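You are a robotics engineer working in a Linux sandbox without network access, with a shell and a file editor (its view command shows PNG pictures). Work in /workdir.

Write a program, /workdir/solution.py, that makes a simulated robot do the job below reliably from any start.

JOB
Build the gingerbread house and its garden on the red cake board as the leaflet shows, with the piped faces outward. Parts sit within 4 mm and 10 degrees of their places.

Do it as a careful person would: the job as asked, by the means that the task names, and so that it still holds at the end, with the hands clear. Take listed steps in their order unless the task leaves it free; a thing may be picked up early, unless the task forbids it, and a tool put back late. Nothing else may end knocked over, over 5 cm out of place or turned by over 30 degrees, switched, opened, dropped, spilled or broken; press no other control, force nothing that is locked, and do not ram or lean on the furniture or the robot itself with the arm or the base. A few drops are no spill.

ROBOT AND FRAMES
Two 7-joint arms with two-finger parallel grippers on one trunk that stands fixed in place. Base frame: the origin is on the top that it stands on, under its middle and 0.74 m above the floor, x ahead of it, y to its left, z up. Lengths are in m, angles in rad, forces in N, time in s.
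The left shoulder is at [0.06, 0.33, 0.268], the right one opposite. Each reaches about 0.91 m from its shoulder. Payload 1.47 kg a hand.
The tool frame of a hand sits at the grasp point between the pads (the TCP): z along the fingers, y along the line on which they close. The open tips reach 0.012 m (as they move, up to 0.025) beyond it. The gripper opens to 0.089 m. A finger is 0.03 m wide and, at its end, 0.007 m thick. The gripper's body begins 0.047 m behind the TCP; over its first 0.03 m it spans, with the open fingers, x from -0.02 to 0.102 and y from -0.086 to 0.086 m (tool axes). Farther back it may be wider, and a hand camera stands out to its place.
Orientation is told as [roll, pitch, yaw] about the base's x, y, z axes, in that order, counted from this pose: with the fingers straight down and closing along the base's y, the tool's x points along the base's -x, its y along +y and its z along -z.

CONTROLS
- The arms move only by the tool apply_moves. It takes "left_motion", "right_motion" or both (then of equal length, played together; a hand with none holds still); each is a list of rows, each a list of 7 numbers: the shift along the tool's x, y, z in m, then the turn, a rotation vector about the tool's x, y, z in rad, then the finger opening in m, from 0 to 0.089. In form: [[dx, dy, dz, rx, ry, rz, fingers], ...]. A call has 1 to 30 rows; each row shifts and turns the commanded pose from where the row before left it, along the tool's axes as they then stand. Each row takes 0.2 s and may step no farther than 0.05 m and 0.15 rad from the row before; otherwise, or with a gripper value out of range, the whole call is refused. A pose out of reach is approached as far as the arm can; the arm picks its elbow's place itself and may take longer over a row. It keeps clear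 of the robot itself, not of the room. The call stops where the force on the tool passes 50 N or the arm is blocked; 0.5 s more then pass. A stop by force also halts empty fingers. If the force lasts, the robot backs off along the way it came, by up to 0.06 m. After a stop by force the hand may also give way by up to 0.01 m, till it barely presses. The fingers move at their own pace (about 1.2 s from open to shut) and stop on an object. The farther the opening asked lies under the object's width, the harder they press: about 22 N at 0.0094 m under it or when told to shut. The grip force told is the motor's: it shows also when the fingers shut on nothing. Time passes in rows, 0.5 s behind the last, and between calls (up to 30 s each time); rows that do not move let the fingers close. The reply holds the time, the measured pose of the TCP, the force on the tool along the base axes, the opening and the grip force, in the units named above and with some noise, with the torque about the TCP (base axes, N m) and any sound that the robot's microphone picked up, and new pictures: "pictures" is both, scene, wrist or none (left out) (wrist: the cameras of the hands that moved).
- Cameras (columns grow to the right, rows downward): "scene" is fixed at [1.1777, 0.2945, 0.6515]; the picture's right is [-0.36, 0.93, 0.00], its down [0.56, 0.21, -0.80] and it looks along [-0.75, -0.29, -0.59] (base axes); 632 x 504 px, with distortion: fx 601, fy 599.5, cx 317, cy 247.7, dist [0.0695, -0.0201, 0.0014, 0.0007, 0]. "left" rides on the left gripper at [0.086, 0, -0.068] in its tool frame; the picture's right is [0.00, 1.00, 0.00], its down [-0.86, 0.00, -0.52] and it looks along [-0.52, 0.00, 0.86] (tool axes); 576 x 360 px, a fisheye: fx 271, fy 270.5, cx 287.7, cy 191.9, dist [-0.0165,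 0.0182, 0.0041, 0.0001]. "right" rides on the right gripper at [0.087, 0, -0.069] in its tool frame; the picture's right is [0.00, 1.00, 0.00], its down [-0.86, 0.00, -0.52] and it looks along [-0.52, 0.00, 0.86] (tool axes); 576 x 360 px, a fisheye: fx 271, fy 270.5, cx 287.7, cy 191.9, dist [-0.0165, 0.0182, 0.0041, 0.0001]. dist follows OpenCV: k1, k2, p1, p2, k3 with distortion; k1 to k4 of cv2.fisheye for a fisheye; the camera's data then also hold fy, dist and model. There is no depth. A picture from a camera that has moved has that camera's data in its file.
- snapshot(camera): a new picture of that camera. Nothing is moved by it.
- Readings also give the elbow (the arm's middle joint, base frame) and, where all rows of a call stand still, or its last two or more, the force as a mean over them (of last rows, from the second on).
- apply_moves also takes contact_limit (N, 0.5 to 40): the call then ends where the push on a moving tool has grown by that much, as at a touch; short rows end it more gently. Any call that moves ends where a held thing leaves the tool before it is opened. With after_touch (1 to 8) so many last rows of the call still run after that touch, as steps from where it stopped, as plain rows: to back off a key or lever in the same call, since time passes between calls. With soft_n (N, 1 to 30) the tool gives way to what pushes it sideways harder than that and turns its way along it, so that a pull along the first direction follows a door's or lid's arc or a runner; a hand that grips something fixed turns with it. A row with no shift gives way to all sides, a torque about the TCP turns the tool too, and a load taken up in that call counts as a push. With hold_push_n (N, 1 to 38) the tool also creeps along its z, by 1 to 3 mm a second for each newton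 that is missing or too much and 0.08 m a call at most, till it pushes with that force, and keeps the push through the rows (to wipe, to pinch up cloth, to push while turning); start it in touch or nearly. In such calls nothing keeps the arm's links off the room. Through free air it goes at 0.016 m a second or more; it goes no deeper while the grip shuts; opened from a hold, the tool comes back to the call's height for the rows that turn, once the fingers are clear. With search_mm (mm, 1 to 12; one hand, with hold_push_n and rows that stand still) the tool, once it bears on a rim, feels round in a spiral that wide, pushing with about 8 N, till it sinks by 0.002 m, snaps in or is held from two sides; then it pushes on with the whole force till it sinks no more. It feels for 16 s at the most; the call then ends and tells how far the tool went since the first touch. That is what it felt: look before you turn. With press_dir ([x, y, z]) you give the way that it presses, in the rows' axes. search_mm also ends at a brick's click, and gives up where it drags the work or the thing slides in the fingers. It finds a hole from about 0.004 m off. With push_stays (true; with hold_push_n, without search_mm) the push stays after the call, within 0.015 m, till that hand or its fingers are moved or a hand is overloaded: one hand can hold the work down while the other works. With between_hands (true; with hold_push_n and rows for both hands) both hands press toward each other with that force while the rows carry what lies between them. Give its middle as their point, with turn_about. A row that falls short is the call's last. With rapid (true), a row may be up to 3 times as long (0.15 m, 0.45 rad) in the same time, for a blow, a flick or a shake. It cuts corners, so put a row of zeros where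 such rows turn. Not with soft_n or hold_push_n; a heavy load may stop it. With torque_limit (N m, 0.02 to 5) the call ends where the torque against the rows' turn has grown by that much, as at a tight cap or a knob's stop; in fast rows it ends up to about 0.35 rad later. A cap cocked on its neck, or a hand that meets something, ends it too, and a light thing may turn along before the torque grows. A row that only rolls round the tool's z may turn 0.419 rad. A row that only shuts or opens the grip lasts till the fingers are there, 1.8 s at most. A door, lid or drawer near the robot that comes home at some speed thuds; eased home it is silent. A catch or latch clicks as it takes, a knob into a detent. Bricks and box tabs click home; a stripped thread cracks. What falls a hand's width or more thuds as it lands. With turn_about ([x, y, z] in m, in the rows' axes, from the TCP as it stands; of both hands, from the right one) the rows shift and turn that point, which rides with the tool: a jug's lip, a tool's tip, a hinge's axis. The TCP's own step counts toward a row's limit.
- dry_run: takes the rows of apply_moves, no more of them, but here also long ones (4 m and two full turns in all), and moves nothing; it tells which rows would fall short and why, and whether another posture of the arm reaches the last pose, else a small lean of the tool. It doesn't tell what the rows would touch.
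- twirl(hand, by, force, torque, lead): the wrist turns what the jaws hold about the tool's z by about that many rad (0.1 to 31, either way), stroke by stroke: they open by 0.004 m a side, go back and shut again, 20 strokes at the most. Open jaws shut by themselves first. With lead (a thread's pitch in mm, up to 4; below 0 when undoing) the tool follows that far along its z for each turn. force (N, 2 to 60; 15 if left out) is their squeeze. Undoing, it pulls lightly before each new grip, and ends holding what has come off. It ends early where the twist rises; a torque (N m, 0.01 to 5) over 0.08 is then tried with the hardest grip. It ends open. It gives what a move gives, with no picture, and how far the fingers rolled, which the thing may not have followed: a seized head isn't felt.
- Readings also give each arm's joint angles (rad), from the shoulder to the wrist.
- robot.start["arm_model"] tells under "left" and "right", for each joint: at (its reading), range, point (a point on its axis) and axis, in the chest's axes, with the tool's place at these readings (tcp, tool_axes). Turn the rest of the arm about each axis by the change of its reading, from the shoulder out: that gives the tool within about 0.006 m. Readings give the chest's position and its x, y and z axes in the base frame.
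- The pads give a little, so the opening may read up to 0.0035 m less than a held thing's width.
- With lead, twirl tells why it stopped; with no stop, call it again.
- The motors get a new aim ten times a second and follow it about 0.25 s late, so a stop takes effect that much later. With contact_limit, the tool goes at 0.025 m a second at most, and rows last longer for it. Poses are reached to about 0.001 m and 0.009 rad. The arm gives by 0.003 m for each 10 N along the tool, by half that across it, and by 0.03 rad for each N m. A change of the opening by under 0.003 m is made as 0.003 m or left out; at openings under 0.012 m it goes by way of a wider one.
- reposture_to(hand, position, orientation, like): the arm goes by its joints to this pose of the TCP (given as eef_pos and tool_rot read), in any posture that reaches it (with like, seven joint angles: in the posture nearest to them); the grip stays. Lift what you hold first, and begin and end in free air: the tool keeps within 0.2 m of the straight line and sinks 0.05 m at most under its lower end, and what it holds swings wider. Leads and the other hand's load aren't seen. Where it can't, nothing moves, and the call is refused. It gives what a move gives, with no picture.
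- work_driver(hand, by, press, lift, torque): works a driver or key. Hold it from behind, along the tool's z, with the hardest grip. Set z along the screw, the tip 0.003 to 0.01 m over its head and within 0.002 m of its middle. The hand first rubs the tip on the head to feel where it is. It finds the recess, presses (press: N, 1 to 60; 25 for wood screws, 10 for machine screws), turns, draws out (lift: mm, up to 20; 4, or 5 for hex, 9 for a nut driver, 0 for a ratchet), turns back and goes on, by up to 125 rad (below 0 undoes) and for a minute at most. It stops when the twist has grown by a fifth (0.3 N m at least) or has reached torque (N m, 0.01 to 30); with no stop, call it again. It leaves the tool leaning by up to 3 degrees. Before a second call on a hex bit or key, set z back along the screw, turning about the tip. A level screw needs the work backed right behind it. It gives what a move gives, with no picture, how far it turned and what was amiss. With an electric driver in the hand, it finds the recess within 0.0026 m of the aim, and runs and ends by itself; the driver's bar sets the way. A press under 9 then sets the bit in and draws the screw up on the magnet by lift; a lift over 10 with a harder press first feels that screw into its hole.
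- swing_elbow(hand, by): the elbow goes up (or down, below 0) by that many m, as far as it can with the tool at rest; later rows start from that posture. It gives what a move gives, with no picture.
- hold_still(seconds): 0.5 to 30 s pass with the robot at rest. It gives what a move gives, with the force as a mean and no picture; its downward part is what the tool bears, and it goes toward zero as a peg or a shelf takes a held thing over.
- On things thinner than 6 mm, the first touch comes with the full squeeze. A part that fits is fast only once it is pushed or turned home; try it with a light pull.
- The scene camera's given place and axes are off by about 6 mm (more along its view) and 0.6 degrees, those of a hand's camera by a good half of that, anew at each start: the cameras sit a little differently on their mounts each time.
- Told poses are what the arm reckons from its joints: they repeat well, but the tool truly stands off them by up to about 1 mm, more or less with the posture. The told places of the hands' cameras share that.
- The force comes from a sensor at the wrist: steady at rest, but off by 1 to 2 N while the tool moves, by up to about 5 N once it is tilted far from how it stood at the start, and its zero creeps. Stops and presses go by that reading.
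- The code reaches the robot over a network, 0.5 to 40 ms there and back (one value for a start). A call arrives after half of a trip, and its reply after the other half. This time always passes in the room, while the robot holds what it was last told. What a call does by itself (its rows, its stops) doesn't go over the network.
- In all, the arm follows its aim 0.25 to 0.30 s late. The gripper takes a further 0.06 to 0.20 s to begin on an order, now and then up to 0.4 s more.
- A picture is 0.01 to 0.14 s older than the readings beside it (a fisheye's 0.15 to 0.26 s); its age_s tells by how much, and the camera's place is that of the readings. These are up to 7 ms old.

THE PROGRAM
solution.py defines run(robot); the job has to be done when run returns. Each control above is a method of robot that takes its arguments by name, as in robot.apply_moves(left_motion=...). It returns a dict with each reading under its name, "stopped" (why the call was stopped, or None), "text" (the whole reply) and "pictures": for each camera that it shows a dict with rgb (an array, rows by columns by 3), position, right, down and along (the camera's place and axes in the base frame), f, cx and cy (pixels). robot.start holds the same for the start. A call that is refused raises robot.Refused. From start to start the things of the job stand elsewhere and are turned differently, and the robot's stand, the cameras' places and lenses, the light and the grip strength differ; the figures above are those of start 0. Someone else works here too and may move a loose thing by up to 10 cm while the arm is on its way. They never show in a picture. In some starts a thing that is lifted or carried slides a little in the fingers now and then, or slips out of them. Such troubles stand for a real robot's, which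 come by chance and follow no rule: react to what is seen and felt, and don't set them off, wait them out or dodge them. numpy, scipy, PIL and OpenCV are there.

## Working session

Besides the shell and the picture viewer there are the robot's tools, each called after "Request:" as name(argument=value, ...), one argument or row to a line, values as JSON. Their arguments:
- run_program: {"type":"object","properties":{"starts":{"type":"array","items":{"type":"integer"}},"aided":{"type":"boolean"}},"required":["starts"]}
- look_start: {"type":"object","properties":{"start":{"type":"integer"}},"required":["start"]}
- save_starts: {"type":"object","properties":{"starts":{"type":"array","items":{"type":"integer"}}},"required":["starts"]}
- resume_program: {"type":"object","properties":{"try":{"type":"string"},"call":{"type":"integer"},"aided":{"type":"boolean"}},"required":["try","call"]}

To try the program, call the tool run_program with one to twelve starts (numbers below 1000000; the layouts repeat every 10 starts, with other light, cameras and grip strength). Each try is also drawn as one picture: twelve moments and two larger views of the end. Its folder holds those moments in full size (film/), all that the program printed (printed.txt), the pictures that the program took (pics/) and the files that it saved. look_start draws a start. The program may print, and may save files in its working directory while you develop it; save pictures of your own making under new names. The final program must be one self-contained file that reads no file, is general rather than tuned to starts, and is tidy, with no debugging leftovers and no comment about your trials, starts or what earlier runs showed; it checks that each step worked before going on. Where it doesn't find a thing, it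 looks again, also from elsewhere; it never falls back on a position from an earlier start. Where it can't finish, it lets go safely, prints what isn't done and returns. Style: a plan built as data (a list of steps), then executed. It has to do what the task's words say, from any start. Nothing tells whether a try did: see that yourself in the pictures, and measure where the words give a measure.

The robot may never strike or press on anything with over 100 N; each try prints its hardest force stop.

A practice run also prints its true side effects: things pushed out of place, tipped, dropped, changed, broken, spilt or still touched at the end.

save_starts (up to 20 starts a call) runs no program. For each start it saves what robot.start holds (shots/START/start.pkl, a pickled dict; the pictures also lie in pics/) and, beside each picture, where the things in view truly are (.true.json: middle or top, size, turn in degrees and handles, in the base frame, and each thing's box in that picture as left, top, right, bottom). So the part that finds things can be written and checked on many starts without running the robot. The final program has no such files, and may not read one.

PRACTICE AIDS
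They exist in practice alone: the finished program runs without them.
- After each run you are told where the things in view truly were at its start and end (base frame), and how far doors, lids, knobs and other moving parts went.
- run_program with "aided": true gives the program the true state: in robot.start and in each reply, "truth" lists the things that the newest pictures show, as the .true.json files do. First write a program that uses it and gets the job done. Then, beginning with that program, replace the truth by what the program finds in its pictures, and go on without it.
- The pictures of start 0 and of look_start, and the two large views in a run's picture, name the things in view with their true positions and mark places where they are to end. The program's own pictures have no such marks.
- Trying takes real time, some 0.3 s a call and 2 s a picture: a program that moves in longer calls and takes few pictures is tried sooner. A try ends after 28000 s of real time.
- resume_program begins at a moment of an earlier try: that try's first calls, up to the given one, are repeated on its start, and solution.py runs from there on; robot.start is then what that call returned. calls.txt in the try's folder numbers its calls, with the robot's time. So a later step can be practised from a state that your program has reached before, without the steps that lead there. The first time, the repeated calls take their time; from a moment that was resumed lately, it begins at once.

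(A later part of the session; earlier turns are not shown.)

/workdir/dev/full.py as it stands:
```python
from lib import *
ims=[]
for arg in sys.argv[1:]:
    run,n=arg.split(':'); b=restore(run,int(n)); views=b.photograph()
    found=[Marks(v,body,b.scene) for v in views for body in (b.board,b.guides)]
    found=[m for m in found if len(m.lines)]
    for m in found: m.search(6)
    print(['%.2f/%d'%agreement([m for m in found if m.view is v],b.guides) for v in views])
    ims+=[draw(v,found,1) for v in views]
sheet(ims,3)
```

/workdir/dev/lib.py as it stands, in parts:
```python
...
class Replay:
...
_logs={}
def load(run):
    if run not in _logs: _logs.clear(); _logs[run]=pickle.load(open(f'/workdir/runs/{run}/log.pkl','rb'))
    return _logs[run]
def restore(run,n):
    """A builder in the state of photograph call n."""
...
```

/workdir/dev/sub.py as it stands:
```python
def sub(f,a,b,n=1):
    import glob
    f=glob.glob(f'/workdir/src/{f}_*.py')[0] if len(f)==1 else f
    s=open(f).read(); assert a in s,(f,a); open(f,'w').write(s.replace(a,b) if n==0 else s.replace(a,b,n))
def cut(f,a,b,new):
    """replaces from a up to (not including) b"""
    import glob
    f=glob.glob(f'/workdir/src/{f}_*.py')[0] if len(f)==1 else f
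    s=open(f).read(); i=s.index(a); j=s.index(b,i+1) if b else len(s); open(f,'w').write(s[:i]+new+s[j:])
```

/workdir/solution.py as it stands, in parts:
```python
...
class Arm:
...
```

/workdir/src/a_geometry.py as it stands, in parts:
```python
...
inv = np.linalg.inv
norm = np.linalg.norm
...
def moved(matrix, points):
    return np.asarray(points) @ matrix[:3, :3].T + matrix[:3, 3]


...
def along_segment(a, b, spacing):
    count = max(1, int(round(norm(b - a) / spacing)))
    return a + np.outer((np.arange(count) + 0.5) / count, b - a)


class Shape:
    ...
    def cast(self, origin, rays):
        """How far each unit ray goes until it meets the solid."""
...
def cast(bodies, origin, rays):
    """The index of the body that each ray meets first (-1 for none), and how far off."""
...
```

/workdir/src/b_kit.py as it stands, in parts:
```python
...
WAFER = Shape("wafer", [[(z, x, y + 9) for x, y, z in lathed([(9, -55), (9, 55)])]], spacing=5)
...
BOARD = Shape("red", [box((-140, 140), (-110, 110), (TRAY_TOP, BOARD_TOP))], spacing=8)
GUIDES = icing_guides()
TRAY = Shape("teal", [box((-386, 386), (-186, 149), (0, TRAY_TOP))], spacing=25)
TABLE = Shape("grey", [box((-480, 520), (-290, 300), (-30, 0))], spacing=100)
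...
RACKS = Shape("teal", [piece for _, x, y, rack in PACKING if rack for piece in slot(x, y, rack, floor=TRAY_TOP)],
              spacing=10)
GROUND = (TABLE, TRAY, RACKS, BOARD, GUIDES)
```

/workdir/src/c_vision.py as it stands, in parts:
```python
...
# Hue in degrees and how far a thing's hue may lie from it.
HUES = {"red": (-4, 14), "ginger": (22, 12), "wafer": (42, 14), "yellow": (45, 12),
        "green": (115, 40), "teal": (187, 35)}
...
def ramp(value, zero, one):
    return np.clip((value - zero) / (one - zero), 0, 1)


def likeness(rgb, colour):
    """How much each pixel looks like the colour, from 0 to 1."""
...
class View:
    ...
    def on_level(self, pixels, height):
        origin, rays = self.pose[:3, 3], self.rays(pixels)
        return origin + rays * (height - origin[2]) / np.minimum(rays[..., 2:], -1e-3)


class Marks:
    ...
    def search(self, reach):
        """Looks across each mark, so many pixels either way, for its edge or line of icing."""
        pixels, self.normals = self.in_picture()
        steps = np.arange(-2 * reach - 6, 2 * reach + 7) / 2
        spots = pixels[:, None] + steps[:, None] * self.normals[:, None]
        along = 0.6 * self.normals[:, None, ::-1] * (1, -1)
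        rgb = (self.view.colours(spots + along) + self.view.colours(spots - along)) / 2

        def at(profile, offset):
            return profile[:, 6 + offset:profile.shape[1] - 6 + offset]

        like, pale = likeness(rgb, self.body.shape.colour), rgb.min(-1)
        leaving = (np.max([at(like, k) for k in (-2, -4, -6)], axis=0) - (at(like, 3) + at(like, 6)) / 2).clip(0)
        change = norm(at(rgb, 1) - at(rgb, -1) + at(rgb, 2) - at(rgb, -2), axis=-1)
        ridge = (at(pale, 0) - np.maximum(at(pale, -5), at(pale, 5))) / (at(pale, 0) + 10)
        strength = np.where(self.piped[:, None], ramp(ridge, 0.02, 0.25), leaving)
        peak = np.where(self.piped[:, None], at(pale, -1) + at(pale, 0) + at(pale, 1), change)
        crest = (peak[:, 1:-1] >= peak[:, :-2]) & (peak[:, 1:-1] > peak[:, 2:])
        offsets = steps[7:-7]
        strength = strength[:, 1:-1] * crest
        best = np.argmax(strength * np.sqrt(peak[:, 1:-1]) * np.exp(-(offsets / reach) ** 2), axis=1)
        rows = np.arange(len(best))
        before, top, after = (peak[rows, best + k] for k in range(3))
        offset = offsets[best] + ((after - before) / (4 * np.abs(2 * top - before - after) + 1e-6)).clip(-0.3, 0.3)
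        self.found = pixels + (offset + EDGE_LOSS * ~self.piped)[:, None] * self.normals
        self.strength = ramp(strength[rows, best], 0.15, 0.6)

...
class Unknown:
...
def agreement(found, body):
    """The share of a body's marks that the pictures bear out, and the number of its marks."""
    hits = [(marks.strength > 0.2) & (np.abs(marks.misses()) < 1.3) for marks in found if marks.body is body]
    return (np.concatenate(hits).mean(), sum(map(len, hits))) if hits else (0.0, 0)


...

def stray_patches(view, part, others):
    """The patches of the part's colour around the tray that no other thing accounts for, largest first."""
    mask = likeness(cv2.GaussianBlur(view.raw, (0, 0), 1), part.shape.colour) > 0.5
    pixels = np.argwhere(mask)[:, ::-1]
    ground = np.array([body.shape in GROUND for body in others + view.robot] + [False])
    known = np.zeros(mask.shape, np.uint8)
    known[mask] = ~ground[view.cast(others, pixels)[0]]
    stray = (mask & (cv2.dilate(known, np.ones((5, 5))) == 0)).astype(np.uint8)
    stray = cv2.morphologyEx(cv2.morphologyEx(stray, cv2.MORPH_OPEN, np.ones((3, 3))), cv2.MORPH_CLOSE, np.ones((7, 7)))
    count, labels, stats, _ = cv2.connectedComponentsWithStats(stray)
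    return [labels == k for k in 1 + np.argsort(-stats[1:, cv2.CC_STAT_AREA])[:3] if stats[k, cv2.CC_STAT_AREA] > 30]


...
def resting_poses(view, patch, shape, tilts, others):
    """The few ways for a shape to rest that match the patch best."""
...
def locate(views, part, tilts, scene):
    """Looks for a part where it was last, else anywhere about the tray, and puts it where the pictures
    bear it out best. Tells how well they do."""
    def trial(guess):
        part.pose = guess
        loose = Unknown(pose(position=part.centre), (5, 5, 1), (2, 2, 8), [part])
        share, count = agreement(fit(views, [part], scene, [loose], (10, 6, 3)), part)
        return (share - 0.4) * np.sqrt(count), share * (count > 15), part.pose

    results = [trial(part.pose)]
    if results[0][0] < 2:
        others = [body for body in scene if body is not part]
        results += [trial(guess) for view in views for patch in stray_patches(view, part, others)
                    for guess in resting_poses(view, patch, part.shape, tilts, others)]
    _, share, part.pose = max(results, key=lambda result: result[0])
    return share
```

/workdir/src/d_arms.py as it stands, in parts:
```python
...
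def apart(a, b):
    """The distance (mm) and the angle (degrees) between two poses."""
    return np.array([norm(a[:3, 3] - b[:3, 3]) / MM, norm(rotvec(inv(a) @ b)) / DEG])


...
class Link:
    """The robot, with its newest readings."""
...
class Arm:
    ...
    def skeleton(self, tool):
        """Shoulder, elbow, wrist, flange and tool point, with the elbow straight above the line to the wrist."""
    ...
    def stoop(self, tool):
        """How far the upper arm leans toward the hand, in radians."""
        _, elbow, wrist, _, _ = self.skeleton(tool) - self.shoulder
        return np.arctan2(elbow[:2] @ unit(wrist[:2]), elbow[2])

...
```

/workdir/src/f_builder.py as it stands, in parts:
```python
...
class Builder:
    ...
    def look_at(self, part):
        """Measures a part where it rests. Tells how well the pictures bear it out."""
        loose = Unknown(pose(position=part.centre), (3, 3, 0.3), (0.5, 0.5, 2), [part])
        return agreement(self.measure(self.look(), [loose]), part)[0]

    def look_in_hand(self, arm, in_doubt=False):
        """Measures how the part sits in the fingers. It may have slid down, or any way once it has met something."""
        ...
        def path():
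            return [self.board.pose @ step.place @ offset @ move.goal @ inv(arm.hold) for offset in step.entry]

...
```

View /workdir/v/b.png

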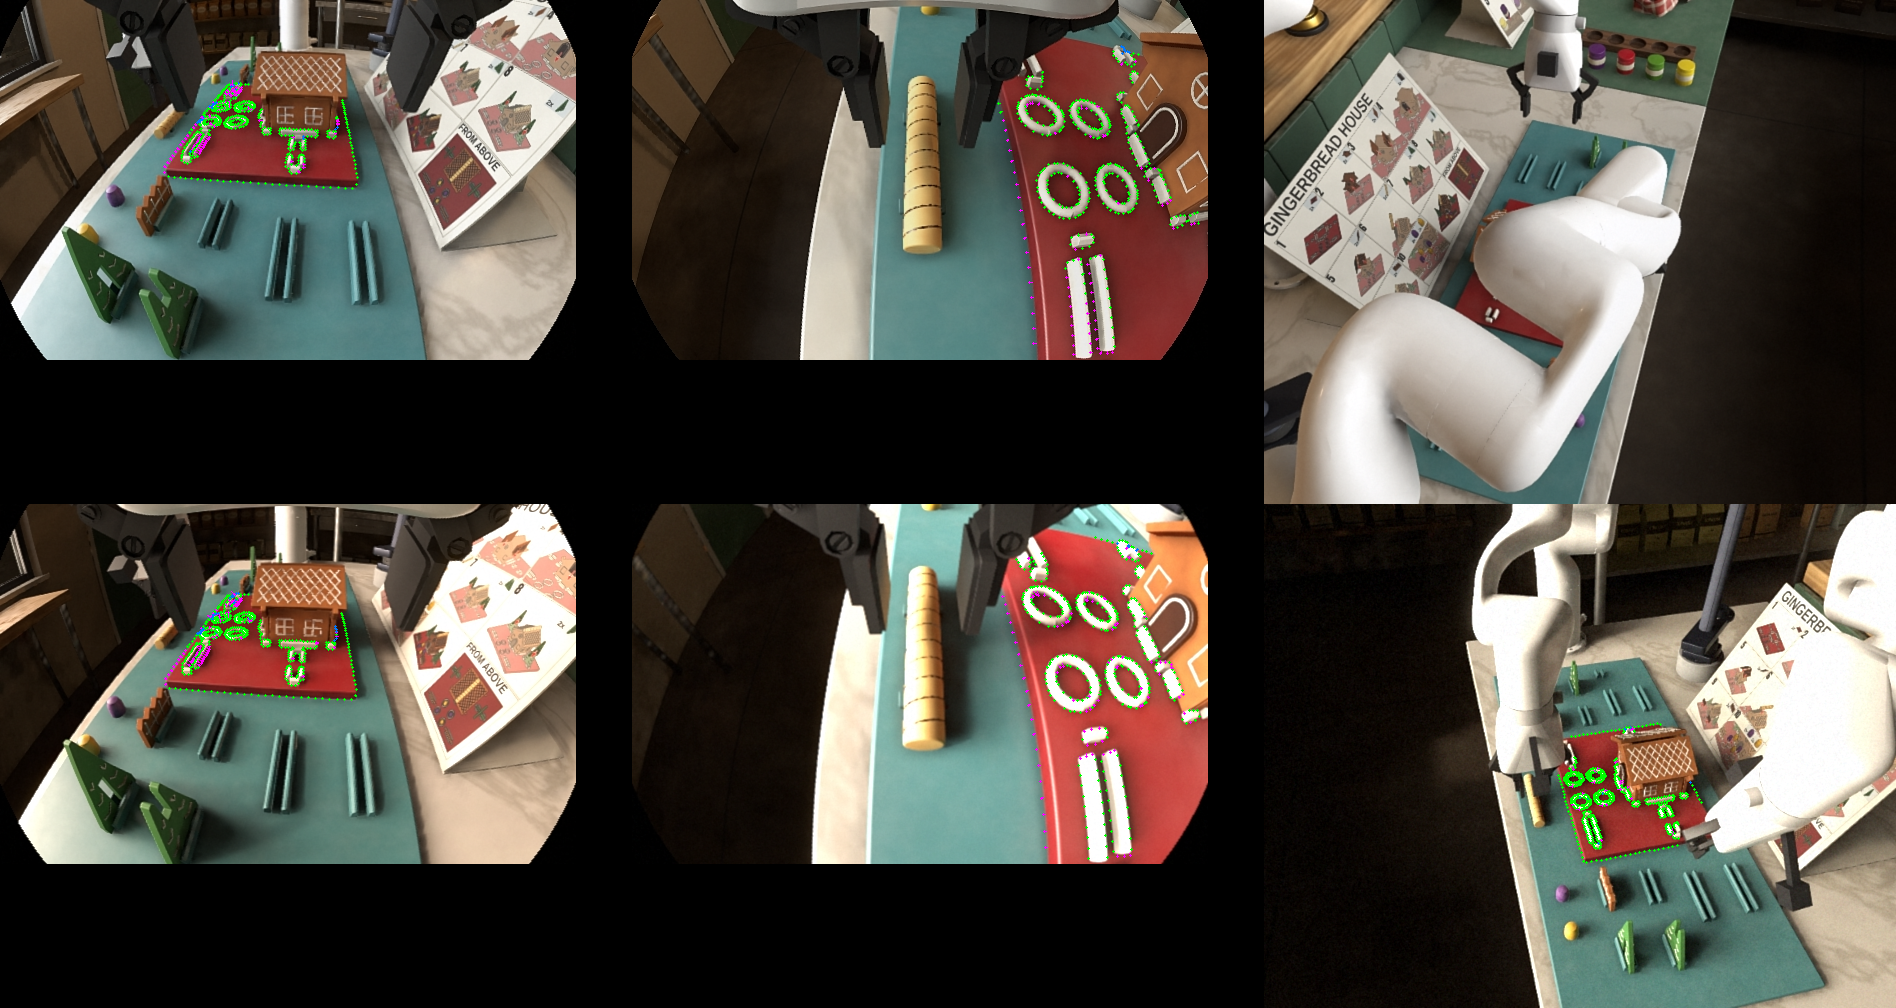

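View /workdir/v/a.png

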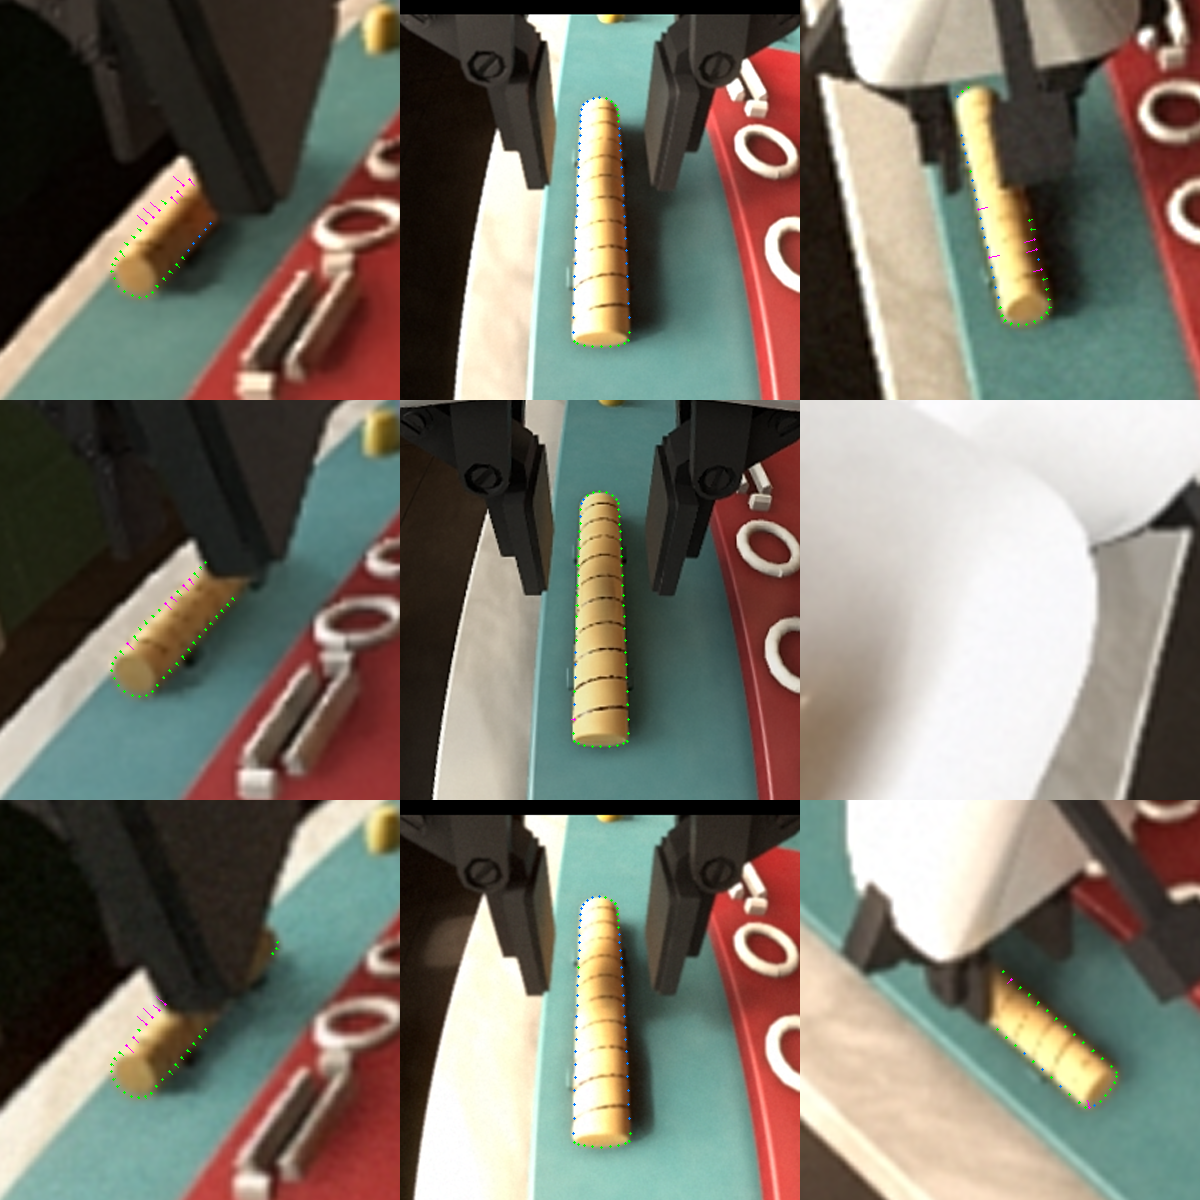

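```bash
cd /workdir/dev && cat > waf.py <<'E'
from lib import *
import lib
# cache wafer related photograph calls
if not os.path.exists('waf.pkl'):
    D={}
    for r in sorted(glob.glob('/workdir/runs/02[1-5]*/log.pkl')):
        run=r.split('/')[-2]; start,log=load(run); got={}
        for n,(c,a,rep) in enumerate(log):
            st=a.get('state')
            if st and len(st['placed'])==7:
                for k in('look_at','look_in_hand'):
                    if k in st['by'] and k not in got: got[k]=log[n]
            if st and len(st['placed'])==8 and 'inspect' not in got: got['inspect']=log[n]
        start={k:v for k,v in start.items() if k!='pictures'}
        D[run]=(start,got)
    pickle.dump(D,open('waf.pkl','wb'))
D=pickle.load(open('waf.pkl','rb'))
f0=lib.fit
for run,(start,got) in D.items():
    out=run
    for k,e in got.items():
        lib._logs.clear(); lib._logs[run]=(start,[e]); b=restore(run,1); part=b.parts[1]; F=[]
        def spy(v,*a):
            r=f0(v,*a); F[:]=[v,r]; return r
        lib.fit=spy; p0=part.pose
        try:
            if k=='look_in_hand': b.look_in_hand([a for a in b.arms if a.load][0])
            else: b.look_at(part)
        except Exception as x: out+=' EXC'; continue
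        out+=' | %.2f '%agreement(F[1],part)[0]+' '.join('%.2f/%2d'%agreement([m for m in F[1] if m.view is v],part) for v in F[0])+' %.1f'%apart(p0,part.pose)[0]
    print(out)
E
time python3 waf.py > /tmp/w0.txt; cat > ed.py <<'E'
from sub import *
sub('c','"wafer": (42, 14)','"wafer": (37, 20)')
sub('c','''rgb.min(-1)
''','''rgb.min(-1)
        if self.body.shape is WAFER:  # its lit side may be burnt out to white
            like = np.maximum(like, ramp(rgb[..., 0], 215, 245))
''')
E
python3 ed.py; python3 waf.py > /tmp/w1.txt; paste -d'\n' /tmp/w0.txt /tmp/w1.txt | cut -c10- | head -80
```

```text
35 | 0.73 0.81/26 0.58/62 0.94/35 0.3 | 0.63 0.66/56 0.44/16 1.00/ 4 0.4 | 0.70 0.58/36 0.74/35 0.92/13 1.0
35 | 0.93 0.73/26 1.00/62 0.97/35 0.1 | 0.59 0.59/56 0.50/16 1.00/ 4 0.5 | 0.69 0.58/36 0.69/35 1.00/13 0.5
46 | 0.70 0.67/42 0.56/62 0.97/34 0.5 | 0.68 0.59/56 0.83/18 1.00/ 6 0.5 | 0.75 0.75/36 0.66/35 1.00/12 1.0
46 | 0.91 0.74/42 1.00/62 0.94/34 0.2 | 0.74 0.70/56 0.78/18 1.00/ 6 0.5 | 0.70 0.69/36 0.60/35 1.00/12 1.1
34 | 0.77 0.82/34 0.63/62 0.97/33 0.7 | 0.50 0.52/56 0.30/20 1.00/ 6 1.2 | 0.75 0.78/36 0.66/35 0.92/13 0.3
34 | 0.80 0.85/34 0.66/62 1.00/33 0.6 | 0.37 0.32/56 0.28/18 1.00/ 7 1.1 | 0.76 0.61/36 0.86/35 0.92/13 0.2
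36 | 0.70 0.77/31 0.58/62 0.85/39 0.6 | 0.65 0.52/56 0.63/19 1.00/21 1.2 | 0.90 0.72/36 1.00/35 1.00/29 0.4
36 | 0.88 0.71/31 0.98/62 0.85/39 0.5 | 0.61 0.46/56 0.63/19 1.00/21 1.2 | 0.75 0.56/36 0.74/35 1.00/29 0.5
37 | 0.84 0.93/41 0.74/62 0.92/37 0.7 | 0.76 0.91/56 0.19/16 1.00/ 4 0.8 | 0.80 0.81/36 0.74/35 1.00/10 1.3
37 | 0.92 0.85/41 0.98/62 0.89/37 0.5 | 0.68 0.86/56 0.06/16 0.75/ 4 0.8 | 0.84 0.80/35 0.83/35 1.00/10 1.1
40 | 0.78 0.90/40 0.56/62 0.96/47 0.7 | 0.85 0.89/55 0.63/19 0.95/21 0.2 | 0.90 0.92/36 0.80/35 1.00/30 0.6
40 | 0.98 0.95/40 1.00/62 0.98/46 0.7 | 0.81 0.84/55 0.58/19 0.95/21 0.2 | 0.85 0.86/36 0.71/35 1.00/30 0.9
44 | 0.79 0.89/35 0.66/62 0.94/31 0.6 | 0.81 0.89/56 0.47/17 1.00/ 4 0.8 | 0.84 0.83/35 0.80/35 1.00/ 9 1.6
44 | 0.95 0.85/34 1.00/62 0.97/29 0.6 | 0.77 0.86/56 0.41/17 1.00/ 4 0.8 | 0.84 0.77/35 0.86/35 1.00/ 9 1.5
47 | 0.63 0.75/28 0.39/62 0.93/40 0.7 | 0.76 0.75/56 0.40/15 1.00/26 1.1 | 0.85 0.86/36 0.74/35 0.94/33 1.3
47 | 0.91 0.71/28 0.97/62 0.95/40 0.7 | 0.68 0.61/56 0.40/15 1.00/26 1.1 | 0.84 0.69/36 0.86/35 0.97/33 1.2
37 | 0.85 0.90/42 0.77/62 0.92/37 0.9 | 0.76 0.89/56 0.20/15 1.00/ 3 0.8 | 0.81 0.83/35 0.74/34 1.00/10 1.3
37 | 0.93 0.83/41 1.00/62 0.92/37 0.7 | 0.68 0.84/56 0.00/15 1.00/ 3 0.7 | 0.81 0.86/35 0.74/35 0.90/10 0.7
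41 | 0.77 0.81/31 0.58/62 1.00/48 0.6 | 0.82 0.91/56 0.47/17 0.87/23 0.8 | 0.82 0.83/36 0.71/35 1.00/18 0.2
41 | 0.96 0.80/30 1.00/62 1.00/48 0.3 | 0.69 0.77/56 0.17/18 0.91/23 0.8 | 0.79 0.78/36 0.69/35 1.00/19 0.4
42 | 0.78 0.83/47 0.60/62 0.96/48 0.7 | 0.68 0.61/56 0.28/18 1.00/35 0.6 | 0.84 0.75/36 0.83/35 0.97/32 0.5
42 | 0.94 0.85/47 1.00/62 0.96/48 0.4 | 0.62 0.54/56 0.17/18 1.00/35 0.6 | 0.87 0.67/36 1.00/35 0.97/32 0.5
45 | 0.73 0.77/31 0.60/62 0.90/42 0.4 | 0.70 0.79/56 0.32/19 0.82/17 0.5 | 0.81 0.86/36 0.69/35 1.00/13 0.8
45 | 0.93 0.77/31 1.00/62 0.93/42 0.3 | 0.70 0.80/56 0.21/19 0.94/16 0.4 | 0.85 0.86/36 0.77/35 1.00/13 0.5
48 | 0.73 0.68/34 0.55/62 1.00/48 0.9 | 0.76 0.64/56 0.82/17 1.00/24 0.8 | 0.80 0.64/36 0.80/35 1.00/29 1.1
48 | 0.88 0.71/34 0.89/62 1.00/48 0.9 | 0.73 0.59/56 0.82/17 1.00/24 0.8 | 0.78 0.58/36 0.80/35 1.00/28 1.1
49 | 0.94 0.97/32 0.89/62 0.98/45 0.6 | 0.62 0.66/56 0.16/19 0.95/21 0.9 | 0.85 0.72/36 0.94/35 0.94/16 0.7
49 | 0.98 0.94/32 1.00/62 0.98/45 0.6 | 0.59 0.62/56 0.16/19 0.90/21 0.9 | 0.85 0.72/36 0.94/35 0.94/16 0.7
48 | 0.73 0.65/34 0.56/62 1.00/48 1.2 | 0.76 0.62/56 0.83/18 1.00/24 0.6 | 0.85 0.75/36 0.86/35 1.00/21 1.8
48 | 0.90 0.65/34 0.95/62 1.00/48 1.1 | 0.79 0.69/55 0.83/18 1.00/24 0.6 | 0.84 0.72/36 0.86/35 1.00/21 1.6
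50 | 0.80 0.80/41 0.65/62 1.00/49 0.8 | 0.65 0.61/56 0.24/17 1.00/27 0.4 | 0.87 0.83/35 0.91/35 0.88/32 0.2
50 | 0.94 0.80/41 0.98/62 1.00/49 0.7 | 0.53 0.38/56 0.29/17 1.00/27 0.4 | 0.78 0.63/35 0.86/35 0.88/32 0.4
51 | 0.65 0.67/27 0.58/62 0.74/39 0.4 | 0.54 0.51/55 0.56/16 1.00/ 3 0.6 | 0.73 0.58/36 0.80/35 1.00/11 1.3
51 | 0.84 0.63/27 0.98/62 0.77/39 0.4 | 0.45 0.39/56 0.56/16 1.00/ 3 0.6 | 0.78 0.53/36 1.00/35 0.91/11 1.4
53 | 0.93 0.80/25 1.00/62 0.91/34 0.3 | 0.60 0.59/56 0.53/19 1.00/ 6 0.8 | 0.89 0.81/36 0.94/35 1.00/12 0.6
53 | 0.93 0.80/25 1.00/62 0.91/34 0.4 | 0.38 0.36/56 0.33/18 1.00/ 4 0.9 | 0.84 0.72/36 0.91/35 1.00/12 0.6
54 | 0.63 0.67/39 0.48/62 0.84/38 0.8 | 0.56 0.55/56 0.22/18 0.89/19 0.9 | 0.81 0.83/36 0.77/35 0.87/15 1.1
54 | 0.91 0.74/39 1.00/62 0.92/38 0.6 | 0.46 0.41/56 0.06/18 1.00/19 0.8 | 0.78 0.75/36 0.77/35 0.88/16 1.1
56 | 0.59 0.70/44 0.31/62 0.87/45 0.4 | 0.69 0.55/56 0.68/19 1.00/26 0.3 | 0.86 0.83/36 0.77/35 1.00/32 0.1
56 | 0.83 0.65/43 0.90/62 0.91/44 0.4 | 0.57 0.38/56 0.74/19 0.88/26 0.3 | 0.74 0.54/35 0.69/35 1.00/32 0.2
57 | 0.92 0.82/38 0.95/62 0.97/37 0.4 | 0.73 0.66/56 0.62/16 1.00/20 0.9 | 0.91 0.80/35 1.00/35 0.93/15 0.5
57 | 0.93 0.82/38 0.98/62 0.97/37 0.4 | 0.61 0.50/56 0.56/16 0.95/20 0.9 | 0.66 0.53/36 0.69/35 0.93/15 0.4
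59 | 0.62 0.67/27 0.50/62 0.81/36 0.3 | 0.77 0.86/56 0.47/19 1.00/ 4 0.7 | 0.93 0.92/36 0.91/35 1.00/11 0.7
59 | 0.90 0.74/27 1.00/62 0.83/36 0.3 | 0.63 0.77/56 0.16/19 1.00/ 4 0.7 | 0.84 0.86/36 0.77/35 1.00/11 0.8
60 | 0.55 0.80/30 0.29/62 0.81/32 0.5 | 0.59 0.62/56 0.37/19 1.00/ 6 0.5 | 0.80 0.81/36 0.74/35 1.00/11 1.0
60 | 0.83 0.73/30 0.81/62 0.97/32 0.6 | 0.60 0.61/56 0.58/19 0.60/ 5 0.9 | 0.61 0.67/36 0.54/35 0.64/11 1.0
61 | 0.40 0.62/32 0.26/62 0.45/40 0.5
61 | 0.75 0.69/32 0.69/62 0.90/39 0.6
62 | 0.68 0.82/45 0.58/62 0.67/27 0.6 | 0.55 0.50/56 0.68/19 0.67/ 3 0.4 | 0.74 0.64/36 0.77/35 1.00/10 1.4
62 | 0.86 0.84/44 0.97/62 0.67/27 0.4 | 0.50 0.45/56 0.63/19 0.67/ 3 0.4 | 0.65 0.47/36 0.74/35 1.00/10 1.5
63 | 0.88 0.71/38 0.92/62 0.97/39 0.7 | 0.55 0.36/56 0.75/16 0.95/20 0.5 | 0.68 0.56/36 0.66/35 1.00/16 1.2
63 | 0.91 0.71/38 1.00/62 0.95/39 0.7 | 0.48 0.29/56 0.75/16 0.81/21 0.5 | 0.52 0.39/36 0.51/35 0.81/16 1.2
64 | 0.87 0.87/39 0.87/62 0.00/ 0 0.4
64 | 0.95 0.87/39 1.00/62 0.00/ 0 0.3
65 | 0.70 0.80/30 0.52/62 0.88/50 0.5
65 | 0.93 0.83/30 1.00/62 0.90/50 0.5
66 | 0.87 0.95/37 0.73/62 1.00/50 0.4 | 0.65 0.58/55 0.38/16 1.00/24 0.4 | 0.87 0.86/35 0.80/35 0.97/29 0.4
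66 | 0.97 0.95/37 0.98/62 0.98/50 0.2 | 0.64 0.65/55 0.06/17 1.00/24 0.4 | 0.82 0.75/36 0.77/35 0.97/30 0.3
67 | 0.92 0.87/39 0.95/62 0.94/16 0.7 | 0.64 0.61/56 0.61/18 1.00/ 7 1.3 | 0.84 0.71/35 0.91/35 1.00/ 9 0.8
67 | 0.95 0.90/39 0.98/62 0.93/15 0.6 | 0.51 0.41/56 0.67/18 0.86/ 7 1.3 | 0.61 0.40/35 0.71/35 1.00/10 0.8
real	1m9.082s
user	1m0.137s
sys	0m3.345s
```

```bash
cd /workdir/dev && cat > waf.py <<'E'
from lib import *
import lib
if not os.path.exists('waf2.pkl'):
    D={}
    for r in sorted(glob.glob('/workdir/runs/02[0-5]*/log.pkl')):
        run=r.split('/')[-2]; start,log=load(run); got={}
        for n,(c,a,rep) in enumerate(log):
            st=a.get('state')
            if st and len(st['placed'])==7:
                for k in('look_at','look_in_hand'):
                    if k in st['by'] and k not in got: got[k]=log[n]
                if st['by'][-2:]==['put','look'] and 'low' not in got: got['low']=log[n]
            if st and len(st['placed'])==8 and 'inspect' not in got: got['inspect']=log[n]
        start={k:v for k,v in start.items() if k!='pictures'}
        D[run]=(start,got)
    pickle.dump(D,open('waf2.pkl','wb'))
D=pickle.load(open('waf2.pkl','rb'))
f0=lib.fit
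for hue in eval(sys.argv[1]):
  lib.HUES['wafer']=hue; R={}
  for run,(start,got) in D.items():
    for k,e in got.items():
        lib._logs.clear(); lib._logs[run]=(start,[e]); b=restore(run,1); part=b.parts[1]; F=[]
        def spy(v,*a):
            r=f0(v,*a); F.append(agreement(r,part)[0]); return r
        lib.fit=spy; p0=part.pose
        try:
            if k in('look_in_hand','low'): b.look_in_hand([a for a in b.arms if a.load][0],k=='low')
            else: b.look_at(part)
        except Exception as x: print(run,k,x); continue
        R.setdefault(k,[]).append((F[1],*apart(p0,part.pose)))
  print(hue)
  for k,v in R.items():
    v=np.array(v); print('  ',k,len(v),'share',np.percentile(v[:,0],[0,10,50]),'mm',np.sort(v[:,1])[-5:],'deg',np.sort(v[:,2])[-3:])
E
rm waf.pkl; time python3 waf.py "[(42,14),(40,16),(37,20)]"
```

```text
(42, 14)
   look_at 30 share [0.69 0.81 0.9 ] mm [0.73 0.73 0.8  0.94 1.09] deg [0.32 0.36 0.42]
   look_in_hand 27 share [0.49 0.53 0.7 ] mm [0.93 1.11 1.24 1.26 1.29] deg [0.11 0.12 0.14]
   low 27 share [0.41 0.56 0.71] mm [1.1  1.11 1.32 1.35 1.57] deg [0.09 0.09 0.09]
   inspect 27 share [0.62 0.69 0.81] mm [1.37 1.46 1.49 1.53 1.84] deg [0.68 0.73 1.33]
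(40, 16)
   look_at 30 share [0.73 0.8  0.92] mm [0.73 0.74 0.75 0.91 1.09] deg [0.33 0.36 0.42]
   look_in_hand 27 share [0.43 0.47 0.63] mm [0.89 1.12 1.22 1.23 1.25] deg [0.11 0.11 0.12]
   low 27 share [0.41 0.56 0.68] mm [1.09 1.12 1.31 1.34 1.56] deg [0.08 0.09 0.09]
   inspect 27 share [0.57 0.67 0.79] mm [1.39 1.41 1.52 1.53 1.84] deg [0.68 0.75 1.36]
(37, 20)
   look_at 30 share [0.75 0.83 0.92] mm [0.72 0.72 0.74 0.91 1.09] deg [0.33 0.36 0.42]
   look_in_hand 27 share [0.4  0.46 0.61] mm [0.9  1.12 1.14 1.22 1.25] deg [0.11 0.12 0.17]
   low 27 share [0.33 0.49 0.66] mm [1.11 1.23 1.33 1.35 1.54] deg [0.08 0.08 0.81]
   inspect 27 share [0.52 0.64 0.78] mm [1.22 1.39 1.52 1.53 1.61] deg [0.67 0.72 1.35]
real	4m43.732s
user	4m1.005s
sys	0m3.541s
```

```bash
cd /workdir/dev && cat > ed.py <<'E'
from sub import *
sub('c','"wafer": (37, 20)','"wafer": (42, 14)')
cut('c','def stray_patches','    stray = (mask','''def stray_patches(view, part, others):
    """The largest patches of the part's colour, on the tray or near where it was, that no other thing accounts for."""
    mask = likeness(cv2.GaussianBlur(view.raw, (0, 0), 1), part.shape.colour) > 0.5
    pixels = np.argwhere(mask)[:, ::-1]
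    expected = np.array([body.shape for body in others + view.robot] + [None])[view.cast(others, pixels)[0]]
    near = norm((view.on_level(pixels, 0) - part.centre)[:, :2], axis=1) < 0.2
    known = np.zeros(mask.shape, np.uint8)
    known[mask] = ~(np.isin(expected, [TRAY, RACKS, BOARD, GUIDES]) | near & (expected == TABLE))
''')
sub('b','GROUND = (TABLE, TRAY, RACKS, BOARD, GUIDES)\n','')
sub('c','''        results += [trial(guess) for view in views for patch in stray_patches(view, part, others)
                    for guess in resting_poses(view, patch, part.shape, tilts, others)]
''','''        guesses = [guess for view in views for patch in stray_patches(view, part, others)
                   for guess in resting_poses(view, patch, part.shape, tilts, others)]
        results += map(trial, guesses)
''')
E
python3 ed.py; grep -l leant ../runs/*/log.txt; grep -h leant ../runs/025_start60/log.txt | cut -c1-420
cat > lean.py <<'E'
from lib import *
import lib
out=[]
for r in sorted(glob.glob('/workdir/runs/02[0-5]*/log.pkl')):
    run=r.split('/')[-2]; start,log=load(run)
    T=[a['state']['tray'] for c,a,rep in log if 'state' in a][-1]
    for n,(c,a,rep) in enumerate(log):
        if isinstance(rep,str) or c=='dry_run': continue
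        for h in('left','right'):
            if h+'_motion' in a or a.get('hand')==h:
                out.append(dict(run=run,n=n+1,h=h,T=T,q=rep[h+'_joint angles'],elbow=rep[h+'_elbow'],pos=rep[h+'_eef_pos'],rot=rep[h+'_tool_rot'],leant='leant' in rep['text'],model=start['arm_model'][h],chest=start['chest position']))
pickle.dump(out,open('lean.pkl','wb'))
E
python3 lean.py
```

```text
../runs/010_start7/log.txt
../runs/011_start0/log.txt
../runs/011_start5/log.txt
../runs/014_start2/log.txt
../runs/020_start37/log.txt
../runs/021_start35/log.txt
../runs/022_start34/log.txt
../runs/022_start40/log.txt
../runs/022_start44/log.txt
../runs/023_start45/log.txt
../runs/024_start50/log.txt
../runs/024_start54/log.txt
../runs/025_start60/log.txt
../runs/025_start61/log.txt
[398  730.7]       apply l 7 c3 [ 189.6 -153.6   43.4] q [ 0.1  1.   0.3  1.2 -0.3  1.1 -0.3] F [ 0.2 -0.2 -0.7] w 33.6 0.0  {'the left upper arm leant on something, up to 13 N': ''}
[399  732.5]       apply l 1  [ 189.6 -153.6   43.2] q [ 0.1  1.   0.3  1.2 -0.3  1.1 -0.3] F [ 0.1  0.1 -0.7] w 19.7 8.1  {'the left upper arm leant on something, up to 13 N': ''}
[400  733.2]       apply l 1  [ 189.6 -153.6   43.2] q [ 0.1  1.   0.3  1.2 -0.3  1.1 -0.3] F [ 0.1  0.4 -0.6] w 19.7 7.9  {'the left upper arm leant on something, up to 12 N': ''}
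[401  734.4]       apply l 3  [ 189.1 -153.2   56.9] q [ 0.1  0.9  0.3  1.2 -0.3  1.1 -0.3] F [ 0.4  0.6 -0.9] w 19.7 7.4  {'the left upper arm leant on something, up to 12 N': ''}
```

```bash
cd /workdir/dev && cat > lean2.py <<'E'
from lib import *
D=pickle.load(open('lean.pkl','rb'))
edge=along_segment(np.array([-.28,.3,.29]),np.array([.3,.3,.29]),.005)
rows=[]
for d in D:
    h=d['h']; r={'arm_model':{h:d['model']},'chest position':d['chest'],h+'_tool_rot':d['rot'],h+'_eef_pos':d['pos'],h+'_width':.05}
    arm=Arm(Link(Replay(r,r)),h); Ti=inv(d['T'])
    s,e=moved(Ti,[arm.shoulder,d['elbow']]); sk=moved(Ti,arm.skeleton(arm.told))
    seg=along_segment(s,e,.005); C=cdist(seg,edge); i,j=np.unravel_index(C.argmin(),C.shape)
    C2=cdist(along_segment(sk[0],sk[1],.005),edge).min()
    rows.append((C.min(),C2,d['leant'],d['run'],d['n'],h,np.round(d['q'][:4],2),i*5,edge[j,0],s,e,moved(Ti,d['pos']),arm.stoop(arm.told)))
rows.sort(key=lambda r:r[0]); seen=set()
for r in rows:
    k=(r[3],r[2],tuple((r[11]*20).round()))
    if k in seen: continue
    seen.add(k)
    if len(seen)<45 or r[2]: print('%3.0f %3.0f'%(r[0]*1e3,r[1]*1e3),'LEANT' if r[2] else '     ',r[3][:3]+r[3][9:],r[4],r[5][0],r[6],r[7],round(r[8]*1e3),*[(x*1e3).astype(int) for x in r[9:12]],round(r[12],2))
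E
python3 lean2.py
```

```text
 49  50 LEANT 02561 190 l [ 0.26  1.02 -0.02  1.01] 180 38 [-50 463 267] [ 95 228 378] [ 384 -233  137] 1.19
 53  52 LEANT 02454 401 l [0.26 0.97 0.1  1.12] 165 -38 [-110  457  268] [ 19 219 391] [ 190 -154   42] 1.14
 54  52 LEANT 02560 398 l [0.12 0.97 0.32 1.16] 165 -32 [-119  447  268] [ 36 226 393] [ 189 -153   43] 1.12
 54  52 LEANT 02244 431 l [0.14 0.99 0.31 1.12] 170 -22 [-109  457  267] [ 40 229 387] [ 190 -155   43] 1.14
 54  52 LEANT 02450 408 l [0.12 0.96 0.33 1.16] 160 -32 [-118  447  268] [ 35 226 393] [ 191 -153   43] 1.11
 54  53 LEANT 02234 409 l [0.21 0.97 0.2  1.13] 165 -32 [-110  457  267] [ 28 224 391] [ 189 -154   43] 1.13
 54  53 LEANT 02240 415 l [0.12 0.96 0.33 1.17] 160 -32 [-118  447  267] [ 36 226 394] [ 189 -154   43] 1.11
 56  54 LEANT 02345 397 l [0.23 0.95 0.22 1.18] 160 -27 [-103  453  268] [ 35 223 396] [ 189 -155   42] 1.11
 58  56 LEANT 02135 406 l [0.22 0.93 0.23 1.2 ] 160 -27 [-102  452  267] [ 36 224 400] [ 190 -154   42] 1.1
 58  58       02454 398 l [0.26 0.93 0.1  1.1 ] 160 -42 [-110  457  268] [ 16 222 400] [ 191 -154   70] 1.11
 59  57       02450 406 l [0.12 0.93 0.34 1.15] 160 -38 [-118  447  268] [ 33 229 403] [ 190 -154   70] 1.08
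 59  57       02560 396 l [0.12 0.93 0.33 1.14] 160 -38 [-119  447  268] [ 33 230 403] [ 189 -154   71] 1.08
 60  59       02234 405 l [0.21 0.93 0.21 1.11] 165 -32 [-110  457  267] [ 25 228 400] [ 189 -153   71] 1.1
 60  58       02240 412 l [0.12 0.92 0.34 1.15] 155 -38 [-118  447  267] [ 33 230 405] [ 189 -155   71] 1.07
 61  59       02244 429 l [0.14 0.95 0.32 1.12] 165 -27 [-109  457  267] [ 36 233 399] [ 190 -154   69] 1.1
 62  60       02345 393 l [0.23 0.91 0.23 1.16] 160 -27 [-103  453  268] [ 32 227 407] [ 190 -155   69] 1.08
 62  60       02135 403 l [0.22 0.91 0.24 1.17] 155 -32 [-102  452  267] [ 34 228 408] [ 190 -155   69] 1.07
 63  63       02448 395 l [0.33 0.88 0.04 1.28] 150 -18 [-68 454 267] [ 36 218 414] [ 190 -153   42] 1.05
 65  64       02349 406 l [0.36 0.88 0.06 1.28] 155 -8 [-61 460 267] [ 43 222 413] [ 189 -154   41] 1.06
 66  65       02459 398 l [0.37 0.88 0.05 1.28] 155 -8 [-60 460 267] [ 43 222 415] [ 189 -154   42] 1.06
 66  68       02454 439 l [ 0.33  0.88 -0.09  1.36] 155 -47 [-110  457  268] [  6 226 415] [ 249 -155   44] 1.05
 67  65       02240 478 l [0.17 0.86 0.11 1.39] 150 -42 [-118  447  267] [ 26 234 418] [ 251 -154   45] 1.03
 67  66       02341 439 l [0.32 0.89 0.17 1.28] 165 13 [-51 464 268] [ 62 230 412] [ 190 -154   41] 1.06
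 68  67       02563 415 l [0.31 0.89 0.18 1.27] 165 13 [-49 465 268] [ 63 230 412] [ 189 -154   41] 1.06
 68  66       02451 394 l [0.25 0.9  0.28 1.28] 165 18 [-51 463 267] [ 74 234 410] [ 188 -154   42] 1.05
 68  67       02453 480 l [0.24 0.9  0.29 1.27] 165 23 [-50 464 268] [ 76 235 409] [ 190 -154   42] 1.06
 68  68       02234 446 l [0.26 0.87 0.01 1.36] 155 -42 [-110  457  267] [ 19 233 416] [ 249 -155   45] 1.05
 69  66       02450 446 l [0.14 0.86 0.16 1.39] 150 -42 [-118  447  268] [ 31 239 419] [ 250 -154   44] 1.03
 70  68       02567 417 l [0.36 0.82 0.15 1.39] 140 18 [-32 451 268] [ 71 223 429] [ 189 -154   41] 1.0
 70  68       02337 420 l [0.37 0.82 0.13 1.39] 145 18 [-33 451 268] [ 68 223 430] [ 190 -155   41] 0.99
 70  69       02345 437 l [0.29 0.85 0.02 1.41] 150 -38 [-103  453  268] [ 23 233 421] [ 249 -155   44] 1.02
 70  69       02457 425 l [0.4  0.81 0.1  1.4 ] 140 13 [-31 450 268] [ 65 221 432] [ 189 -154   41] 0.99
 70  69       02135 445 l [0.28 0.84 0.03 1.42] 150 -38 [-102  452  267] [ 25 232 423] [ 249 -155   44] 1.02
 70  68       02244 471 l [0.18 0.88 0.12 1.36] 160 -32 [-109  457  267] [ 33 240 415] [ 249 -156   44] 1.05
 70  69       02247 407 l [0.29 0.83 0.25 1.4 ] 145 23 [-32 450 268] [ 82 227 428] [ 189 -155   42] 0.99
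 71  69       02237 466 l [0.25 0.84 0.3  1.4 ] 145 28 [-33 451 268] [ 88 231 427] [ 190 -154   42] 0.99
 72  71       02342 398 l [0.21 0.87 0.31 1.33] 165 48 [-19 465 268] [ 99 236 417] [ 190 -154   41] 1.02
 73  72       02562 405 l [0.38 0.84 0.06 1.35] 155 28 [-20 465 268] [ 69 228 424] [ 189 -154   42] 1.02
 73  76       02448 433 l [ 0.4   0.8  -0.14  1.5 ] 145 -22 [-68 454 267] [ 24 225 434] [ 251 -154   45] 0.97
 75  75       02566 439 l [ 0.36  0.88 -0.05  1.36] 170 -13 [-74 475 268] [ 33 240 415] [ 250 -155   44] 1.05
 75  76       02236 461 l [ 0.36  0.87 -0.05  1.36] 170 -13 [-73 476 268] [ 33 241 416] [ 250 -155   44] 1.05
 76  77       02459 440 l [ 0.43  0.81 -0.11  1.49] 150 -13 [-60 460 267] [ 33 230 433] [ 249 -156   44] 0.98
 76  77       02456 457 l [ 0.35  0.87 -0.05  1.37] 170 -13 [-74 476 268] [ 34 241 417] [ 249 -154   44] 1.05
 77  76       02146 439 l [0.3  0.87 0.03 1.36] 170 -8 [-74 475 268] [ 43 246 416] [ 250 -155   44] 1.05
 98  93 LEANT 02037 354 l [0.   0.71 0.37 1.44] 135 38 [-33 451 268] [120 281 457] [296 -88 102] 0.85
102  97 LEANT 02037 351 l [-0.    0.67  0.38  1.41] 130 33 [-33 451 268] [115 286 466] [295 -88 133] 0.82
132 130 LEANT 02244 435 l [0.08 0.35 0.47 1.98] 90 -88 [-109  457  267] [-34 332 528] [ 27 -48 115] 0.49
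139 142 LEANT 02561 192 l [ 0.13  0.37 -0.09  1.72] 90 -18 [-50 463 267] [ 50 346 521] [249  50 170] 0.55
389 388 LEANT 02561 191 r [ 0.4  -0.24 -0.34  2.55] 0 -278 [-506  -13  267] [-532  -21  564] [-190 -194  150] -0.03
```

```bash
cd /workdir && Q=1 W=260 ./lr 020_start37 345 360; cd dev; cat >> lean2.py <<'E'
print()
for r in rows:
    if r[3].endswith('7') and r[5]=='left' and abs(r[11][0]-.295)<.01 and abs(r[11][1]+.088)<.01 and (r[3],'x') not in seen:
        seen.add((r[3],'x')); print('%3.0f %3.0f'%(r[0]*1e3,r[1]*1e3),'LEANT' if r[2] else '     ',r[3][:3]+r[3][9:],r[4],r[5][0],r[6],r[7],round(r[8]*1e3),*[(x*1e3).astype(int) for x in r[9:12]],round(r[12],2))
E
python3 lean2.py | tail -7; python3 full.py 020_start37:353
```

```text
345 l 1 [305.2 -23.6 65.1] q [0.3 0.6 -0.1 1.8 0.1 0.8 0.9] F [0.4 -0.3 -0.4] w 10.9 0.0 
346 l 1 [305.2 -23.6 64.9] q [0.3 0.6 -0.1 1.8 0.1 0.8 0.9] F [0.6 -0.3 -0.3] w 3.8 0.0 
347 l 1 [305.2 -23.6 64.9] q [0.3 0.6 -0.1 1.8 0.1 0.8 0.9] F [0.6 -0.3 -0.6] w 19.9 0.0 
348 l 1 [305.2 -23.6 64.9] q [0.3 0.6 -0.1 1.8 0.1 0.8 0.9] F [0.6 -0.1 -0.2] w 19.9 0.1 
349 l 9 [305.4 -23.9 115.7] q [0.3 0.5 -0.1 1.7 0.1 0.9 0.9] F [0.6 0. -0.1] w 19.9 0.0 
350 move left [-0. -0. 92.2 0. 180. 0.] [0. 0. 0. 0. 0. 0.]
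351 l 25 [295.7 -88.8 133.6] q [-0. 0.7 0.4 1.4 -0.3 1.1 -2.] F [0.3 -0.3 0.3] w 19.9 0.0 {'the left upper arm leant on something, up to 4 N': ''}
352 fit [0.1 1.1 -0.1 -0.1 0.2 0.9] | white:0.00/0,0.87/597,0.94/871 point:0.98/133,0.85/81,0.65/49
353 l 8 c3 [296.4 -88.5 102.3] q [0. 0.7 0.4 1.4 -0.3 1. -1.9] F [0.7 -0.3 0.2] w 19.9 0.0 
354 l 1 [296.2 -88.3 102.5] q [0. 0.7 0.4 1.4 -0.3 1. -1.9] F [0.7 -0.3 0.] w 14.0 0.0 {'the left upper arm leant on something, up to 4 N': ''}
355 l 1 [296.3 -88.3 102.5] q [0. 0.7 0.4 1.4 -0.3 1. -1.9] F [0.5 -0.3 0.1] w 14.0 0.1 
356 l 1 [296.3 -88.3 102.5] q [0. 0.7 0.4 1.4 -0.3 1. -1.9] F [0.6 -0.4 0.1] w 18.9 0.2 
357 l 1 [296.3 -88.3 102.5] q [0. 0.7 0.4 1.4 -0.3 1. -1.9] F [0.5 -0.6 0.2] w 11.9 0.0 
358 l 1 [296.2 -88.4 102.5] q [0. 0.7 0.4 1.4 -0.3 1. -1.9] F [0.6 -0.5 0.3] w 7.3 3.0 
359 l 1 [296.2 -88.4 102.5] q [0. 0.7 0.4 1.4 -0.3 1. -1.9] F [0.7 -0.3 0.2] w 12.9 0.1 
360 l 1 [296.2 -88.4 102.5] q [0. 0.7 0.4 1.4 -0.3 1. -1.9] F [0.5 -0.6 -0.1] w 7.3 3.0 
 89  92       02027 308 l [ 0.35  0.68 -0.11  1.45] 130 13 [-33 450 267] [ 72 251 462] [294 -90 101] 0.86
 90  92       02567 321 l [ 0.34  0.68 -0.08  1.44] 130 18 [-32 451 268] [ 75 252 462] [294 -89 102] 0.86
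 91  93       02457 330 l [ 0.36  0.67 -0.12  1.47] 130 13 [-31 450 268] [ 72 253 466] [295 -89 102] 0.84
 95  92       02337 319 l [0.16 0.69 0.16 1.44] 135 28 [-33 451 268] [ 99 267 461] [296 -88 101] 0.86
 97  91       02037 515 l [0.   0.72 0.37 1.43] 135 38 [-33 451 268] [122 279 456] [295 -89 102] 0.86
 97  92       02247 314 l [0.03 0.7  0.32 1.44] 135 38 [-32 450 268] [116 278 459] [295 -89 102] 0.85
 98  92       02237 316 l [-0.    0.71  0.38  1.44] 135 38 [-33 451 268] [121 281 457] [296 -88 101] 0.86Traceback (most recent call last):
  File "/workdir/dev/full.py", line 4, in <module>
    run,n=arg.split(':'); b=restore(run,int(n)); views=b.photograph()
                            ~~~~~~~^^^^^^^^^^^^
  File "/workdir/dev/lib.py", line 38, in restore
    start,log=load(run); c,a,r=log[n-1]; st=a['state']
                                            ~^^^^^^^^^
KeyError: 'state'
```

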